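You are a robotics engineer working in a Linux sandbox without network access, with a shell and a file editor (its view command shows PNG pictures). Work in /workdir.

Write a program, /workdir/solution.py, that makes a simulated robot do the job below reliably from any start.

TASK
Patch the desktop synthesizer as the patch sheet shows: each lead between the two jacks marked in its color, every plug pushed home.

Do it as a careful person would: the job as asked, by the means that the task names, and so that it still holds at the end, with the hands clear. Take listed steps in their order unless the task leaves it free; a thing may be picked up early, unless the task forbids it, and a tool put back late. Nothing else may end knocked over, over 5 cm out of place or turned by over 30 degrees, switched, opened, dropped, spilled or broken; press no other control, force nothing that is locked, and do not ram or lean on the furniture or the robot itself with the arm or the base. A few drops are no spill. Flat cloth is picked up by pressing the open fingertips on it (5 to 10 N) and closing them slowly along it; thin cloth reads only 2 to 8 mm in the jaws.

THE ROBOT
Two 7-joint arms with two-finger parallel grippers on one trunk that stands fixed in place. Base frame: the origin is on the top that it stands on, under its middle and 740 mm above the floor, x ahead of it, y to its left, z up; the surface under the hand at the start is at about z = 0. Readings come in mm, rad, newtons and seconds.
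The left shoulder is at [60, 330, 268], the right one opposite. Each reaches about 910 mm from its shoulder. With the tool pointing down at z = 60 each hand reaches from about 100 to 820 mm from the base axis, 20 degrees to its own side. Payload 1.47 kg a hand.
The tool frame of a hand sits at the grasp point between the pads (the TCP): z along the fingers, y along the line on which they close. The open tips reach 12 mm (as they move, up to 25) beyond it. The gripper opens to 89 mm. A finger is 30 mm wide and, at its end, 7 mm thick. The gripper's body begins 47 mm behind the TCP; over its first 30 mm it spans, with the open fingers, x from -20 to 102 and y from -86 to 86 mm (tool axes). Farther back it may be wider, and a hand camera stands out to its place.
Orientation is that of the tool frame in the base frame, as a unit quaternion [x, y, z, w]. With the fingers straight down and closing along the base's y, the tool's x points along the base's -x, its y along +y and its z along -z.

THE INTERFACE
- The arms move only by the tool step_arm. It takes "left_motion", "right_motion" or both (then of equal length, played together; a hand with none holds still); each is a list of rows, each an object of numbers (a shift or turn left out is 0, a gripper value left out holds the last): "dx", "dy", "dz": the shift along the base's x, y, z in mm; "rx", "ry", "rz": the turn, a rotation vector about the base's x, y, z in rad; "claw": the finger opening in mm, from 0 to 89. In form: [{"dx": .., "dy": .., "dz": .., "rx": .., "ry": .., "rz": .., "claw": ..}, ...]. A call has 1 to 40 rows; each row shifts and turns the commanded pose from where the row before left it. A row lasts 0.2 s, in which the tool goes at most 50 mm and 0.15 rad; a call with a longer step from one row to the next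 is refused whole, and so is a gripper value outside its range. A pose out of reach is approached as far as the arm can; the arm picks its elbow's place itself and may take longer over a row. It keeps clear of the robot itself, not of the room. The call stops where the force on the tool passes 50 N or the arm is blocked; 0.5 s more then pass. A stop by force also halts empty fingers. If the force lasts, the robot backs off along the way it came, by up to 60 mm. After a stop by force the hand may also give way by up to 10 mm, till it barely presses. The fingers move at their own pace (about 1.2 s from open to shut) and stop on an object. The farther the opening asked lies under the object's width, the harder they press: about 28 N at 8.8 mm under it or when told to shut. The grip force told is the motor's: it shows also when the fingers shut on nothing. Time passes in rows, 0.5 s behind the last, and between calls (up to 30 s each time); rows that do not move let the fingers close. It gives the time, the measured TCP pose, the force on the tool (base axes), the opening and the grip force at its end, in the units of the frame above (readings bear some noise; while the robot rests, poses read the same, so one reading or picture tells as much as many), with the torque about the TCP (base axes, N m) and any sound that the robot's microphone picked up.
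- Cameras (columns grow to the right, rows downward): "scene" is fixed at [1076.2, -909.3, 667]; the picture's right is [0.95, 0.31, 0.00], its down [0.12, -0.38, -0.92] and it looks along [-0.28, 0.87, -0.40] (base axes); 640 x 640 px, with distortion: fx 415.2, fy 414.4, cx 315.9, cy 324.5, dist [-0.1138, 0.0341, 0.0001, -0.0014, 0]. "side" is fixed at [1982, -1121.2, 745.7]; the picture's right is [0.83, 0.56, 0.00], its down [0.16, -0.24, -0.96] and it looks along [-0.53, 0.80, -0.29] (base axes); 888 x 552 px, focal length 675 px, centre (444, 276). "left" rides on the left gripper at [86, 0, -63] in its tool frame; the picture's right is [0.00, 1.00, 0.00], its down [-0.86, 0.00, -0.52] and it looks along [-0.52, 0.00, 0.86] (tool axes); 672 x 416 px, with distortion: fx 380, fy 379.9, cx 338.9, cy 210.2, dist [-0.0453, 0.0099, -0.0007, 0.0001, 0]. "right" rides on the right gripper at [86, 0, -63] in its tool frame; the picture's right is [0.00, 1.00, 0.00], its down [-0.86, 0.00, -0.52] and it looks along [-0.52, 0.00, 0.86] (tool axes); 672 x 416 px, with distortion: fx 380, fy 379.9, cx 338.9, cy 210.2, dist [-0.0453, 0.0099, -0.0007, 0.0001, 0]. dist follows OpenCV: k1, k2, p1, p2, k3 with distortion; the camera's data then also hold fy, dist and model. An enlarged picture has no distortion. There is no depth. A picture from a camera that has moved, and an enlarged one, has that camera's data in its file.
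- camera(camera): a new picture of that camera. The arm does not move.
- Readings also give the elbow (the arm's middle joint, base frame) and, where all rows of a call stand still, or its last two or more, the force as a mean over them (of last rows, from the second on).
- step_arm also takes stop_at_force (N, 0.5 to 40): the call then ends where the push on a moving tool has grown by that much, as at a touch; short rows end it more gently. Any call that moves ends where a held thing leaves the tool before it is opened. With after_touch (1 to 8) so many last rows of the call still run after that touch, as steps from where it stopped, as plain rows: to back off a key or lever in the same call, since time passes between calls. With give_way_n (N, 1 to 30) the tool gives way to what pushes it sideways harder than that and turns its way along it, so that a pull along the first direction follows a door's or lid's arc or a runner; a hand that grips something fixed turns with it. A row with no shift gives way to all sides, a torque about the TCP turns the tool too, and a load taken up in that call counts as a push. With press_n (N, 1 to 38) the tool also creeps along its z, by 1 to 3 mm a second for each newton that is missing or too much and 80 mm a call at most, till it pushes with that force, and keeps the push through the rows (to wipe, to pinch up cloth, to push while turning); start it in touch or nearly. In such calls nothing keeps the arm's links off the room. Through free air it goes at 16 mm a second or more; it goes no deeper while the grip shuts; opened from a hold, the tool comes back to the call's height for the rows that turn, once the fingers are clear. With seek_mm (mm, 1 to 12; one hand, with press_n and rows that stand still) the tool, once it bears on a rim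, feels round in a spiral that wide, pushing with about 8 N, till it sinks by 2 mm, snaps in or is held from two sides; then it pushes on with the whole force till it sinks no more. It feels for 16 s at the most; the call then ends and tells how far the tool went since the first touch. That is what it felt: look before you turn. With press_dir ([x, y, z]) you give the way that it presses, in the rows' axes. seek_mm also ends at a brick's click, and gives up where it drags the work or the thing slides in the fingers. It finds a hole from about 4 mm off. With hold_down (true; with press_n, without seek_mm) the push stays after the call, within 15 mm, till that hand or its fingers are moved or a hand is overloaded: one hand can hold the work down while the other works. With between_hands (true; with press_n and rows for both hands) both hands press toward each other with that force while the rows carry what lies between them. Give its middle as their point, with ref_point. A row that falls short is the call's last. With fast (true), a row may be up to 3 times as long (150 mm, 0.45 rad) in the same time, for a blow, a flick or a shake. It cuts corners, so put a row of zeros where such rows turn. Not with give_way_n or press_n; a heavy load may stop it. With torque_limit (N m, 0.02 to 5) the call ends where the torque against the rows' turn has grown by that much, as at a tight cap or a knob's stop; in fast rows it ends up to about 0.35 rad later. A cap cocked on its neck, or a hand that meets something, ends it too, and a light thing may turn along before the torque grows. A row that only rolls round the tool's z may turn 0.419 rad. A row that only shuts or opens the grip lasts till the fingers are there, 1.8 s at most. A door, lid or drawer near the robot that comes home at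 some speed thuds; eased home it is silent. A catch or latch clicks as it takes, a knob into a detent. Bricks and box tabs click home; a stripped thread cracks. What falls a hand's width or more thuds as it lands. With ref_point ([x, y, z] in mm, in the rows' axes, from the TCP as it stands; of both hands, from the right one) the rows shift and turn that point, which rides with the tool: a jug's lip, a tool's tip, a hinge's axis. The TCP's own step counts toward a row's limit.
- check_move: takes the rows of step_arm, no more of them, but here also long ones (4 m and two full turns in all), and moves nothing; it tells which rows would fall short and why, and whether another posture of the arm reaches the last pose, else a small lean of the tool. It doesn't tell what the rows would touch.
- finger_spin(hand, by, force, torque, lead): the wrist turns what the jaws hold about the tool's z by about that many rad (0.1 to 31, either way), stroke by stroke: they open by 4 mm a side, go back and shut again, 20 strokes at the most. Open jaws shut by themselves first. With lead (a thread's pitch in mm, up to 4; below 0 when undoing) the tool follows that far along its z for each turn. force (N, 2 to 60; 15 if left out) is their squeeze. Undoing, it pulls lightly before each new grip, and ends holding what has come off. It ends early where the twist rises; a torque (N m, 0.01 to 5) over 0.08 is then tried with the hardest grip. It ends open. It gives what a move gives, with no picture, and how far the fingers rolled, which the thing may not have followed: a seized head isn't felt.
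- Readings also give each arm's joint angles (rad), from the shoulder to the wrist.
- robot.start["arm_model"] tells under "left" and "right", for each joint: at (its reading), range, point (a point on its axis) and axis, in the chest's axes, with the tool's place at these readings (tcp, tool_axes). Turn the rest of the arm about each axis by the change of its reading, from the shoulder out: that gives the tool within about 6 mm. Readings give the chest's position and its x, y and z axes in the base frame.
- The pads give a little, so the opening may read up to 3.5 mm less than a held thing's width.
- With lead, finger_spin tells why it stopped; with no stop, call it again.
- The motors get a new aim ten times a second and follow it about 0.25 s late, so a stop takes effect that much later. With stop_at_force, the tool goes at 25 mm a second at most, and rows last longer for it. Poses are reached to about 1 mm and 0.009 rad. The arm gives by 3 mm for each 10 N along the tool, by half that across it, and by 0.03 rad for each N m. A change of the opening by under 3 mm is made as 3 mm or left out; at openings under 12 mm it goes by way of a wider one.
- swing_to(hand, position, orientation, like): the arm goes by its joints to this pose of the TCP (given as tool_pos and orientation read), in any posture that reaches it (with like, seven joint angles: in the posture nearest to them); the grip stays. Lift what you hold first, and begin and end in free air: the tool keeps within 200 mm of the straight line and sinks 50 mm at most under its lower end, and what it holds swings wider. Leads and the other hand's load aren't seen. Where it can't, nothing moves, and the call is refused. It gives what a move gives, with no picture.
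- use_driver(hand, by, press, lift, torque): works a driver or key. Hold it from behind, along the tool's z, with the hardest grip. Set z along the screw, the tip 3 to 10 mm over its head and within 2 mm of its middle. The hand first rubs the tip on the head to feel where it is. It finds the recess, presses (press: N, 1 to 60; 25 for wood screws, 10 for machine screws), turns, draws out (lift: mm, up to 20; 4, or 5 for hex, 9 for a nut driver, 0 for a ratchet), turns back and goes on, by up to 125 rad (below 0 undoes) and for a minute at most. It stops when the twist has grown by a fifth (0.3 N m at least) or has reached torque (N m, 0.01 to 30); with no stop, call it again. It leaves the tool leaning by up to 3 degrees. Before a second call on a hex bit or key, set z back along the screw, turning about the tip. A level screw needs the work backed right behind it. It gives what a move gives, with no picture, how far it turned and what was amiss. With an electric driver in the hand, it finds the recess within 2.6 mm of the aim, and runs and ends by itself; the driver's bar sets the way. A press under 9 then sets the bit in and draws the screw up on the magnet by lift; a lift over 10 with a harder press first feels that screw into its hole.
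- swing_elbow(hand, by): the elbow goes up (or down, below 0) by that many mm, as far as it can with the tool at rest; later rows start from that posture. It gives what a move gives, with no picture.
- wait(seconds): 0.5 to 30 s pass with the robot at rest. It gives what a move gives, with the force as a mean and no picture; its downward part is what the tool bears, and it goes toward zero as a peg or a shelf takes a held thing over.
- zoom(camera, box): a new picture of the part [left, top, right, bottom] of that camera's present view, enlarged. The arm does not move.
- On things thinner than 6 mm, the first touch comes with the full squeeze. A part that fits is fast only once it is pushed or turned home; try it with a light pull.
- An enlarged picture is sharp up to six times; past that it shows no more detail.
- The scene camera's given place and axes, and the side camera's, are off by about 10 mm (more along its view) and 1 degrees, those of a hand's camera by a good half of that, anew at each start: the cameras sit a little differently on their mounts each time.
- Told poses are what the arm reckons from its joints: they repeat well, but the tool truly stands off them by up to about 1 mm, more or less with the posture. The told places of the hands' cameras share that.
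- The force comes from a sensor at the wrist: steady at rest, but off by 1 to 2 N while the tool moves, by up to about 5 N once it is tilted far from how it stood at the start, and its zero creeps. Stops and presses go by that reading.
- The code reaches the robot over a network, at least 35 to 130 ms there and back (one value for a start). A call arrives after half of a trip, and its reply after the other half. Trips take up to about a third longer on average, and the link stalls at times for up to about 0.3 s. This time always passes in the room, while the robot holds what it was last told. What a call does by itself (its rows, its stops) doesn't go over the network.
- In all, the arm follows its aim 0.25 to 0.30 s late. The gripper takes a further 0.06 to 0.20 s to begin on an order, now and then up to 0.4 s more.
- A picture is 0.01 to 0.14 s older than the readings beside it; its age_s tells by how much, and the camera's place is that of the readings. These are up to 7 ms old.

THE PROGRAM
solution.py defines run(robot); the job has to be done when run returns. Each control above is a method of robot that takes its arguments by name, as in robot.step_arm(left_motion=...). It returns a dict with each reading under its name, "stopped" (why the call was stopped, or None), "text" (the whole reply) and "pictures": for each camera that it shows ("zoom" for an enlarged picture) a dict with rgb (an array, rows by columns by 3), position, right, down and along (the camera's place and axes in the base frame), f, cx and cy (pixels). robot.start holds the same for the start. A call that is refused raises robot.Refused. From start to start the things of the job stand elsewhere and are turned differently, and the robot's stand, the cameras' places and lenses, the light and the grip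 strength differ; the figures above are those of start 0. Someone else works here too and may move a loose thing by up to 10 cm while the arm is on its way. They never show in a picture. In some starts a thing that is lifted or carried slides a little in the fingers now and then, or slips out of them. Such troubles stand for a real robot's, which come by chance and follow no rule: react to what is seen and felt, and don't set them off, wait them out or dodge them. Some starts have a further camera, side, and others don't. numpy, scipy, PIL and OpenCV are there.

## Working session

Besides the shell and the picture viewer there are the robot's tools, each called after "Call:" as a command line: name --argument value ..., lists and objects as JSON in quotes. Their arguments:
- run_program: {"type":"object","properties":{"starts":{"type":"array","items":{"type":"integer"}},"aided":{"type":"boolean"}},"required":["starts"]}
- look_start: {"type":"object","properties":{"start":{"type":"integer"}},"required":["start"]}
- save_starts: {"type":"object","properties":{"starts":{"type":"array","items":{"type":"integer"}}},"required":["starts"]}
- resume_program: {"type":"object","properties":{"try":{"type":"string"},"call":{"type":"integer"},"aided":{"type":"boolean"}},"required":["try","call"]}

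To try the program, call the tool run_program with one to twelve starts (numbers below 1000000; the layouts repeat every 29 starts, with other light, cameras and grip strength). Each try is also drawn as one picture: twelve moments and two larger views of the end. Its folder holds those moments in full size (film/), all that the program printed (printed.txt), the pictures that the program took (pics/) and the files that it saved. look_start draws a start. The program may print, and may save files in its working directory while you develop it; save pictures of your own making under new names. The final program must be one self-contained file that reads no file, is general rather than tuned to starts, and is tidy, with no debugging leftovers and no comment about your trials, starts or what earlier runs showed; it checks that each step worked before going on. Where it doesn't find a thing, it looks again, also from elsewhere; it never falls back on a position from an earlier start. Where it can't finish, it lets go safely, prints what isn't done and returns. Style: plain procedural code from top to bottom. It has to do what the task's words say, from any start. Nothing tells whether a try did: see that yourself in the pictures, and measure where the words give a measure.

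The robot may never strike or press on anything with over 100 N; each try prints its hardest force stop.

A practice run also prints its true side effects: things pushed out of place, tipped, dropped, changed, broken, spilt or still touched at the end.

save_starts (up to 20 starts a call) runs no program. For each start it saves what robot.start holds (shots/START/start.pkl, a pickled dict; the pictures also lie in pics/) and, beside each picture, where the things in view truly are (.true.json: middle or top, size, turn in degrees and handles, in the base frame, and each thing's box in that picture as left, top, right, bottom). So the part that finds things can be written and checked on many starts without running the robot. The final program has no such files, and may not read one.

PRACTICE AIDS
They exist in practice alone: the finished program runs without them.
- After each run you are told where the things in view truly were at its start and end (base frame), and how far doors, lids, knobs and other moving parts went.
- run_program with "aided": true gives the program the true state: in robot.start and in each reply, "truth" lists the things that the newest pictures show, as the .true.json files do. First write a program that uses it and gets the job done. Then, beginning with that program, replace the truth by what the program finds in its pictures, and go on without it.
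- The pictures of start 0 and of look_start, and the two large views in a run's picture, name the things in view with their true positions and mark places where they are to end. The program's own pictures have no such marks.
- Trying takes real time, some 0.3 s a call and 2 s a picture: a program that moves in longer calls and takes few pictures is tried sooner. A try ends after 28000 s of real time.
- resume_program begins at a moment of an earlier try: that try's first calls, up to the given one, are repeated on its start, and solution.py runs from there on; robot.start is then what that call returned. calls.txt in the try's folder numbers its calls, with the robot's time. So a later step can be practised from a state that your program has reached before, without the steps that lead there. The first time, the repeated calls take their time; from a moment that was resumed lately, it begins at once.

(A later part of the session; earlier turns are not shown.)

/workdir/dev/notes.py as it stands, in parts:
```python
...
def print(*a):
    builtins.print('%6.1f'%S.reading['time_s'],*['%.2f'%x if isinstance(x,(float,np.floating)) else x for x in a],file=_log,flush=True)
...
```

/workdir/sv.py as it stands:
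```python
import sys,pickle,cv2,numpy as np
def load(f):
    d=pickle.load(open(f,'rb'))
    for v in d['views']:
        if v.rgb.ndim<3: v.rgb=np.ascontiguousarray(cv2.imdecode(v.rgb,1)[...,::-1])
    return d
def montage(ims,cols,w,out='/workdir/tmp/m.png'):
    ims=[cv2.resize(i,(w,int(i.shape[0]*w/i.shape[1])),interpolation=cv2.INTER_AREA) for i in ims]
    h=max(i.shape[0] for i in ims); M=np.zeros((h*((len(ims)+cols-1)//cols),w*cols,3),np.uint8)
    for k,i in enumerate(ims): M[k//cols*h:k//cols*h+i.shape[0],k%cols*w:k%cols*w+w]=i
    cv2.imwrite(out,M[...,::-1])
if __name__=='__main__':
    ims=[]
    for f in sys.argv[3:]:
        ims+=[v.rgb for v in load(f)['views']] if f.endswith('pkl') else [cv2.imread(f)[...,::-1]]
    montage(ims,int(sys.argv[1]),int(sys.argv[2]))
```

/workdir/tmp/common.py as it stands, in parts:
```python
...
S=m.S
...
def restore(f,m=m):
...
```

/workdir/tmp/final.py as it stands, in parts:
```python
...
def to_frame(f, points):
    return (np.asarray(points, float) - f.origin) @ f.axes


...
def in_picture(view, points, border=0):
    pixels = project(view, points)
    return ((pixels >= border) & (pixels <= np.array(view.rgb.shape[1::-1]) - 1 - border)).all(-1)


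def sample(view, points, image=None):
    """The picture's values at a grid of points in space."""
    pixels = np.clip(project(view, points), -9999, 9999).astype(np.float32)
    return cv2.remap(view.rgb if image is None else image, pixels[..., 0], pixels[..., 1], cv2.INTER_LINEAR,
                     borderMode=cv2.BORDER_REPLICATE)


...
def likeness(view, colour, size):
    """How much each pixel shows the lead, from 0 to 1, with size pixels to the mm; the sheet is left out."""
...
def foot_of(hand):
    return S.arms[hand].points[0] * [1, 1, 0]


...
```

View /workdir/tmp/m.png

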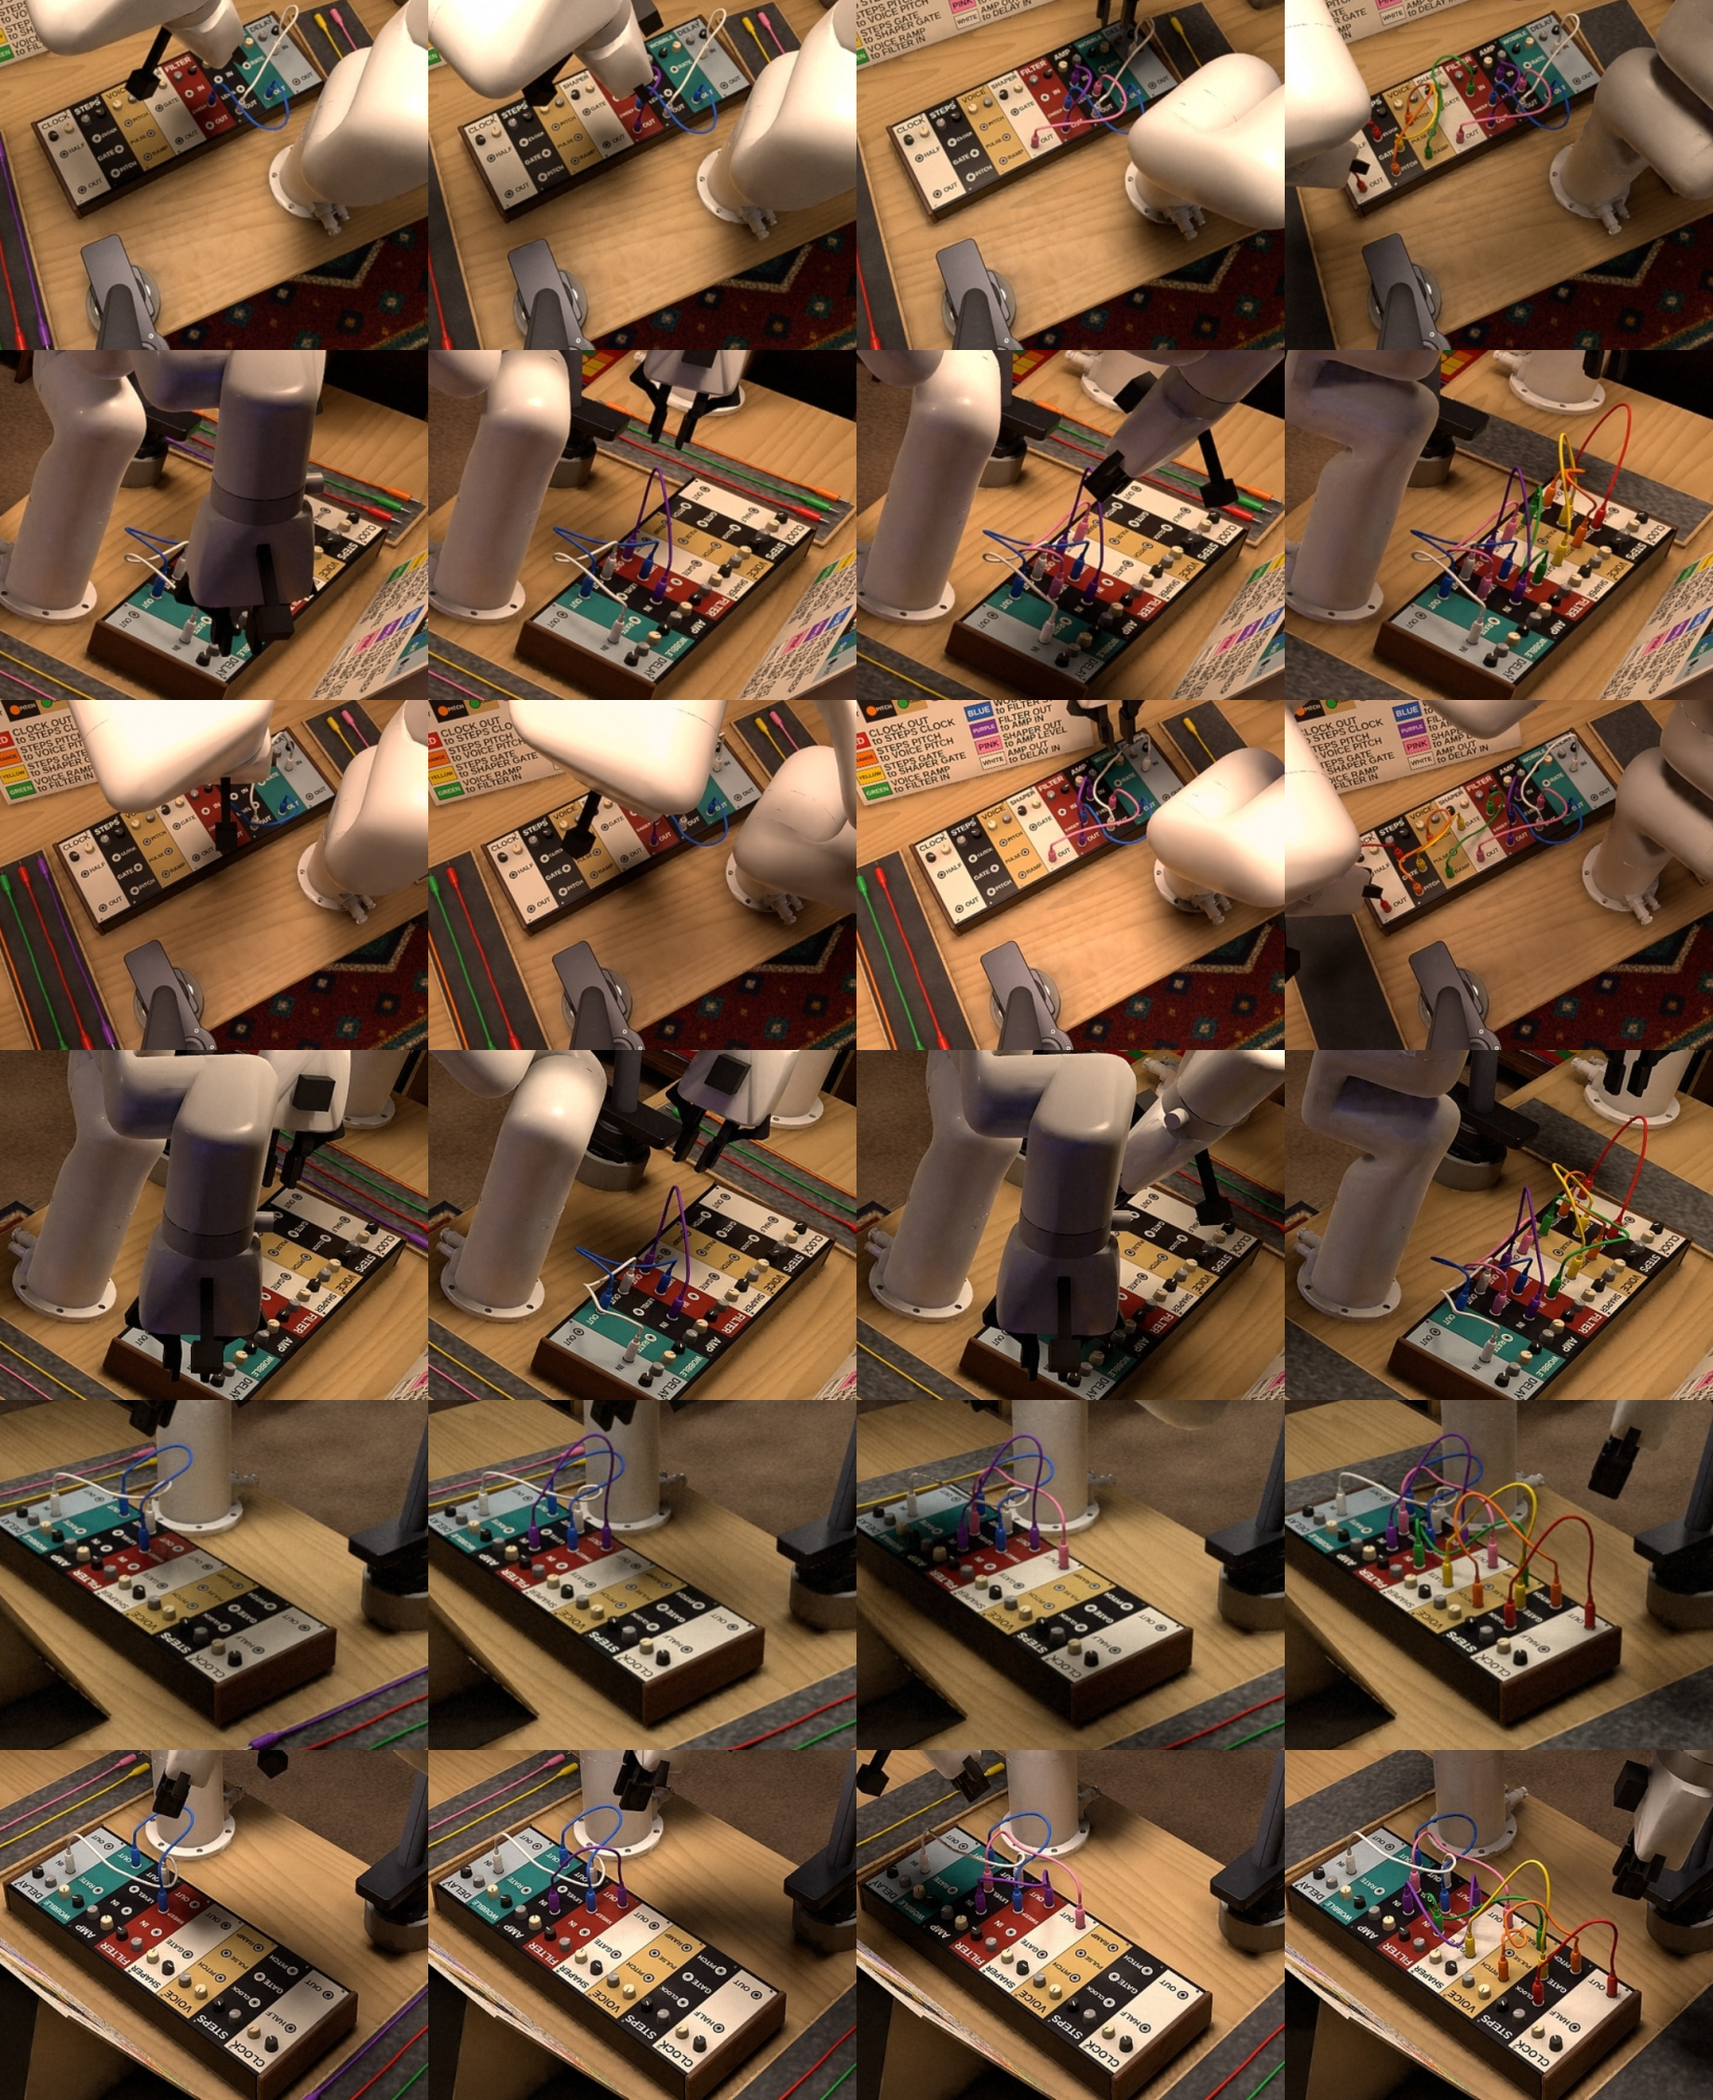

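```bash
cd /workdir && cat > tmp/vx.py <<'E'
from common import *
for R in sys.argv[1:]:
    f=sorted(glob.glob(R+'/views/*check.pkl'))[-1]; d=restore(f); V=d['views']
    P=np.mgrid[60:220:1.5,-340:-200:1.5,50:170:2].reshape(3,-1).T; P=P[:len(P)//1000*1000].reshape(-1,1000,3)
    sc=[];ins=[]
    for v in V:
        L=m.likeness(v,'blue',v.f/330); sc.append(m.sample(v,P,L).ravel()); ins.append(m.in_picture(v,P,2).ravel())
    sc,ins,P=np.array(sc),np.array(ins),P.reshape(-1,3)
    n=((sc>0.25)&ins).sum(0); r=np.linalg.norm(P[:,:2]-[60,-330],axis=1); o=[]
    for k in(3,4):
        g=np.flatnonzero(n>=k)
        if len(g): i=g[np.argsort(r[g])[min(3,len(g)-1)]]; o.append((k,round(r[i]),P[i].round().tolist()))
    print(R[5:],m.to_frame(S.synth,m.foot_of('right'))[:2].round(),o)
E
python3 tmp/vx.py runs/035_start3{49,54,56,61,74,76}
```

```text
035_start349 [ 123. -186.] [(3, 73, [126.0, -300.0, 102.0]), (4, 87, [130.0, -278.0, 100.0])]
035_start354 [ 155. -176.] [(3, 82, [132.0, -290.0, 110.0]), (4, 90, [120.0, -264.0, 90.0])]
035_start356 [ 151. -182.] [(3, 83, [123.0, -276.0, 126.0]), (4, 86, [117.0, -265.0, 122.0])]
035_start361 [ 130. -189.] [(3, 79, [130.0, -294.0, 84.0]), (4, 92, [134.0, -274.0, 68.0])]
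035_start374 [ 144. -182.] [(3, 84, [138.0, -298.0, 112.0]), (4, 110, [168.0, -312.0, 52.0])]
035_start376 [ 164. -187.] [(3, 84, [144.0, -337.0, 50.0]), (4, 95, [146.0, -288.0, 102.0])]
```

```bash
cd /workdir && ls && wc -l src/* && cat b.sh && cat src/k_run.py
```

```text
b.sh
d.sh
dev
hv.py
l.sh
ls.sh
mont.py
p.sh
pics
runs
shots
solution.py
src
start0
sv.py
tmp
v.py
   144 src/a_head.py
   154 src/b_arm.py
   159 src/c_move.py
    86 src/d_cam.py
   114 src/e_synth.py
    74 src/f_sheet.py
    94 src/g_survey.py
   245 src/h_plug.py
   550 src/i_plan.py
   341 src/j_handle.py
   295 src/k_run.py
     9 src/setup_dev.py
  2265 total
#!/bin/sh
cd /workdir; cat src/[a-k]_*.py | grep -v '^ *note[a-z_]*(' > tmp/final.py; cat tmp/final.py "$@" > solution.py

# ---------------------------------------------------------------- the job

def find_synth_again(views):
    """Follow the synthesizer if the pictures show that it has been moved; tells whether they show it at all."""
    def support(synth):
        jacks = max(len(fit_synth(view, synth, (4,))[1]) for view in views)
        return jacks + sum(shown > PLAIN for shown in plugs_shown(views, synth).values())

    here = support(S.synth)
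    if here < 13:
        spread = 24 if here > 3 else 180
        found = find_synth(views, S.synth.origin, 130, S.synth.yaw + np.radians(np.arange(-spread, spread + 1, 3)))[0]
        there = support(found)
        note("synth", here, there, found.origin - S.synth.origin, np.degrees(wrap(found.yaw - S.synth.yaw)))
        if there > max(here + 1, 5):
            S.synth, here = found, there
    return here > 5


def likeliest(colour, plugs):
    """Of the plugs that were seen, the plainest that can be the lead's loose ones."""
    def joined(a, b):
        return 20 < np.linalg.norm(a - b) < CABLE_LENGTH + 70

    if seated_jack(colour) is None:
        groups = [[plug] for plug in plugs] + [[a, b] for a, b in combinations(plugs, 2) if joined(a.point, b.point)]
    else:
        groups = [[plug] for plug in plugs if joined(plug.point, to_base(S.synth, JACKS[seated_jack(colour)]))]
    return max(groups, key=lambda group: sum(plug.score - 0.5 for plug in group), default=[])


def search(colours, places, twist=0.0):
    """Look at one place after another (u, v) till the loose plugs of these colours, or at length one, have been seen."""
    seen = {colour: [] for colour in colours}
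    for count, (u, v) in enumerate(places):
        missing = [colour for colour in colours if not seen[colour]
                   or count < 3 and sum(plug.score > 0.75 for plug in S.lying[colour]) < loose_count(colour)]
        if not missing:
            return
        target = to_base(S.synth, [u, v, -PANEL_HEIGHT])
        views = look_round(target, twist)
        note_view("search", *views, centre=target)
        if abs(u) < SYNTH_HALF[0] and views:
            find_synth_again(views)
        for colour in missing:
            seen[colour] += find_plugs(colour, views, target, 290)
            S.lying[colour] = likeliest(colour, seen[colour])
            note("found", colour, *map(show, S.lying[colour]))


def look_at_plug(hand, colour, point, over):
    """Close pictures from several sides of the station over the point; gives the plug as they show it, or None."""
    corners = point + 95 * np.array([[1, 0, 0], [-1, 0, 0], [0, 1, 0], [0, -1, 0]])
    views, best = [], None
    for shift, lean in (((0, 65), 0.1), ((0, -65), 0.1), ((-70, 0), 0.3), ((70, 0), -0.1), ((0, 0), 0.1), ((0, 0), None)):
        viewpoint = over if lean is None else Station(over.place + turn(UP * over.yaw)[:, :2] @ shift, over.yaw, lean)
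        way = way_through(hand, [station_now(hand), viewpoint])
        if not can_follow(hand, way):
            continue
        go_along(hand, way, 40)
        views.append(look_closer(hand, corners))
        if len(views) > 1:
            best = max([seen for seen in find_plugs(colour, views, point, 130) if seen.score > 0.62], default=None,
                       key=lambda seen: seen.score - np.linalg.norm(seen.point - point) / 500)
            from_both_sides = best is None or np.ptp([view.told[0] @ unit(np.cross(best.axis, UP)) for view in views]) > 60
            if from_both_sides and (len(views) > 3 or best and best.score > 0.82):
                break
    note_view("plug", *views, centre=point, colour=colour)
    return best


def measure_plug(colour, taking):
    """Look at the plug from over its pick, and once more if it lies far from there."""
    over = raised(taking.pick, HOVER_HEIGHT)
    seen = look_at_plug(taking.hand, colour, taking.plug.point, over)
    if seen is None:
        raise Setback("the %s plug is not where it was" % colour)
    off = (seen.point - taking.plug.point) * [1, 1, 0]
    if np.linalg.norm(off) > 40:
        seen = look_at_plug(taking.hand, colour, seen.point, over._replace(place=over.place + off)) or seen
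    note_seen(colour, seen, taking.plug)
    S.lying[colour] = [seen if plug is taking.plug else plug for plug in S.lying[colour]]
    return seen


def robot_agrees(plan):
    """Ask the robot whether it will reach the plug and the jack; a place that it won't is shunned from now on."""
    hand, pick = plan.taking.hand, plan.taking.pick
    way = way_through(hand, [station_now(hand), raised(pick, HOVER_HEIGHT), pick])
    for stations, ends, mark in ((way[:-1], way[-1:], pick), (way + sum(plan.legs, []), plan.after[:-1], plan.mark)):
        if falls_short(hand, list(map(station_pose, stations)), list(map(station_pose, ends))):
            S.mishaps.append((hand, mark, HOPELESS, 0.2))
            return False
    return True


def stand_by(plan):
    S.hand, S.trying = plan.taking.hand, plan.taking.pick
    park(other_hand(S.hand))
    travel(S.hand, plan.posture)


def approach(colour):
    """Bring a hand over a loose plug of the lead and measure the plug; gives the plan to go on from there, or None."""
    measured = None
    for _ in range(6):
        first = choose_plan(colour, S.lying[colour])
        if first is None:
            break
        note("plan", colour, describe(first))
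        stand_by(first)
        fresh = first.taking.plug is not measured
        measured = measure_plug(colour, first.taking) if fresh else measured
        plan = choose_plan(colour, [measured], S.hand)
        if plan is None or (plan.jack is None) > (first.jack is None) or plan.cost > first.cost + 1:
            if not fresh:
                S.mishaps.append((S.hand, first.taking.pick, 1.5, 0.6))
            if fresh or plan is None:
                continue
        note("then", describe(plan))
        if robot_agrees(plan):
            S.trying = plan.taking.pick
            return plan
    return None


def find_holds(colour):
    """Look at the lead from six sides, for the best few places at which a hand can take its cable."""
    ends = [(plug.point - POINT_TO_CABLE * plug.axis, -plug.axis, (True, loose_count(colour) == 2)) for plug in S.lying[colour]]
    if seated_jack(colour) is not None:
        ends.append((to_base(S.synth, JACKS[seated_jack(colour)] + 35 * UP), UP, (False, True)))
    if not ends:
        raise Setback("the %s lead is not to be seen" % colour)
    middle = np.mean([end[0] for end in ends], 0) * [1, 1, 0]
    views = look_round(middle, -0.45) + look_round(middle, 0.45)
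    note_view("cable", *views, colour=colour)
    grips = [grip for end in ends if views for hold in cable_holds(colour, views, *end) for grip in moving_grips(hold, ROLLS)]
    costs = np.min([strain_at(hand, [grip.pick for grip in grips], 8) + [grip.cost + mishaps(hand, grip.pick) for grip in grips]
                    for hand in HANDS], 0) if grips else np.zeros(0)
    holds = []
    for k in np.argsort(costs)[:np.isfinite(costs).sum()]:
        if all(np.linalg.norm(grips[k].plug.point - hold.point) > 22 for hold in holds):
            holds.append(grips[k].plug)
    note("holds", *["%d %s" % (h.beyond, to_frame(S.synth, h.point).round()) for h in holds])
    return holds[:5]


def approach_cable(colour):
    """Where no plug can be taken: bring a hand over the cable; gives a plan to lay the lead better by it."""
    holds = find_holds(colour)
    for _ in range(4):
        first = best_laying(colour, holds, None)
        if first is None:
            break
        note("plan cable", colour, first.taking.plug.beyond, describe(first))
        stand_by(first)
        plan = best_laying(colour, [first.taking.plug], S.hand)
        if plan and robot_agrees(plan):
            S.trying = plan.taking.pick
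            return plan
        S.mishaps.append((S.hand, first.taking.pick, 1.5, 0.6))
    raise Setback("no way to take the %s lead" % colour)


def find_lead(colour, twist):
    """Search round the lead's seated end, or else outward from where it last was."""
    if seated_jack(colour) is None:
        near = to_frame(S.synth, S.last_place[colour])[:2]
        places = [(np.clip(near[0], -150, 150), -90)] + sorted(SEARCH_PLACES, key=lambda place: np.linalg.norm(place - near))
    else:
        u = JACKS[seated_jack(colour), 0]
        places = [(u, -110), (u - 140, 10), (u + 140, 10)]
    search([colour], places, twist)


def check_panel():
    """Look at the seated plugs from several sides; one that doesn't show is no longer counted as seated.
    After the sound of a plug coming out, the doubt goes against the least plain one."""
    enough, views = PLAIN if "pop" in S.heard else FAINT, []
    S.heard.clear()
    for hand, twist in zip(2 * (S.hand, other_hand(S.hand)), (0, 0, 0.4, 0.4)):
        park(other_hand(hand))
        seen = panel_views(hand, twist)
        note_view("check", *seen)
        if seen and find_synth_again(seen):
            views += seen
            if min(plugs_shown(views, S.synth).values(), default=1) > enough:
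                return
    if not views:
        raise Setback("the synthesizer is not to be seen")
    shown = plugs_shown(views, S.synth)
    for jack in [jack for jack in shown if shown[jack] <= max(FAINT, min(shown.values()))]:
        colour = S.seated.pop(jack)
        S.lying[colour], S.last_place[colour] = [], to_base(S.synth, JACKS[jack])
        print("No %s plug shows in %s." % (colour, JACK_NAMES[jack]))


def patch_lead(colour):
    """Seat the lead's loose plugs, looking anew after a setback; by the cable after each two, and no more after five in a row."""
    setbacks = 0
    for attempt in range(11):
        if loose_count(colour) == 0 or setbacks == 5:
            return
        try:
            S.trying = None
            if setbacks or "pop" in S.heard:
                check_panel()
            if not S.lying[colour]:
                find_lead(colour, 0.5 * (attempt % 3 - 1))
            plan = None if setbacks in (2, 4) else approach(colour)
            carry_out(colour, plan or approach_cable(colour))
            note_scene(colour)
            setbacks = 0
        except Setback as setback:
            print("The %s lead: %s" % (colour, setback))
            note_scene("fail_" + colour)
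            setbacks += 1
            if S.trying is not None:
                S.mishaps.append((S.hand, S.trying, 1.5, 0.6))
                S.last_place[colour] = S.trying.place
            put_down(S.hand, colour)


def lead_order():
    """From one end of the panel to the other, beginning where an arm's foot stands in front of it."""
    feet = to_frame(S.synth, [foot_of(hand) for hand in HANDS])
    way = -1 if any(v < 0 and 0 < u < SYNTH_HALF[0] + 35 for u, v, _ in feet) else 1
    return sorted(S.patch, key=lambda colour: way * JACKS[S.patch[colour], 0].mean())


def get_ready(robot):
    S.robot, S.reading = robot, robot.start
    S.arms = {hand: make_arm(robot.start, hand) for hand in HANDS}
    S.mount = {hand: np.zeros(6) for hand in HANDS}
    S.synth = S.sheet = None
    S.lens, S.colour_table, S.patch, S.seated, S.snapped, S.memory = {}, {}, {}, {}, {}, {}
    S.free_height, S.hand, S.mishaps, S.missed, S.heard = SHEET_HEIGHT + 20, HANDS[0], [], [], set()


def outline(points):
    return cv2.convexHull(np.array(points, np.float32)[:, :2].copy())


def map_table():
    """The outline of what is known of the table, and of the boards on which the leads lie side by side."""
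    plugs = sum(S.lying.values(), [])
    known = [plug.point for plug in plugs] + [foot_of(hand) for hand in HANDS]
    known += list(to_base(S.synth, [[u, v, 0] for u in (-SYNTH_HALF[0], SYNTH_HALF[0]) for v in (-200, 220)]))
    known += [to_base(S.synth, [to_frame(S.synth, plug.point)[0] - 15, 220, 0]) for plug in plugs]
    S.table = outline(known)
    (beyond, beside), S.boards = BOARD_MARGINS, []
    for side in (-1, 1):
        group = [plug for plug in plugs if side * to_frame(S.synth, plug.point)[0] > SYNTH_HALF[0]]
        if group:
            yaw = np.angle(sum(np.exp(2j * yaw_of(plug.axis)) for plug in group)) / 2
            S.boards.append(outline([plug.point + a * np.sign(plug.axis @ heading(yaw)) * heading(yaw) + b * heading(yaw + np.pi / 2)
                                     for plug in group for a in (beyond, beyond - BOARD_LENGTH) for b in (-beside, beside)]))


def look_things_over():
    survey()
    views = calibrate_hands()
    for hand in HANDS:
        learn_colours(hand, views)
    S.patch = read_patch()
    S.laid_at, S.lying = ({colour: [] for colour in S.patch} for _ in range(2))
    S.last_place = {colour: S.synth.origin for colour in S.patch}
    search(list(S.patch), SEARCH_PLACES[:3])
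    map_table()


def run(robot):
    get_ready(robot)
    try:
        look_things_over()
        for _ in range(3):
            for colour in lead_order():
                patch_lead(colour)
            check_panel()
            if not any(loose_count(colour) for colour in S.patch):
                break
    except Setback as setback:
        print("Stopping:", setback)
    for hand in HANDS:
        try:
            park(hand)
        except Setback as setback:
            print("The %s hand stays where it is: %s" % (hand, setback))
    undone = ["%s in %s%s" % (colour, JACK_NAMES[jack], " (it sticks there, but gave no snap)" * (jack in S.seated))
              for colour in S.patch for jack in S.patch[colour] if not (jack in S.seated and S.snapped[jack])]
    if undone or not S.patch:
        print("Not done:", ", ".join(undone) or "no lead is patched")
    else:
        print("All leads are patched.")
```

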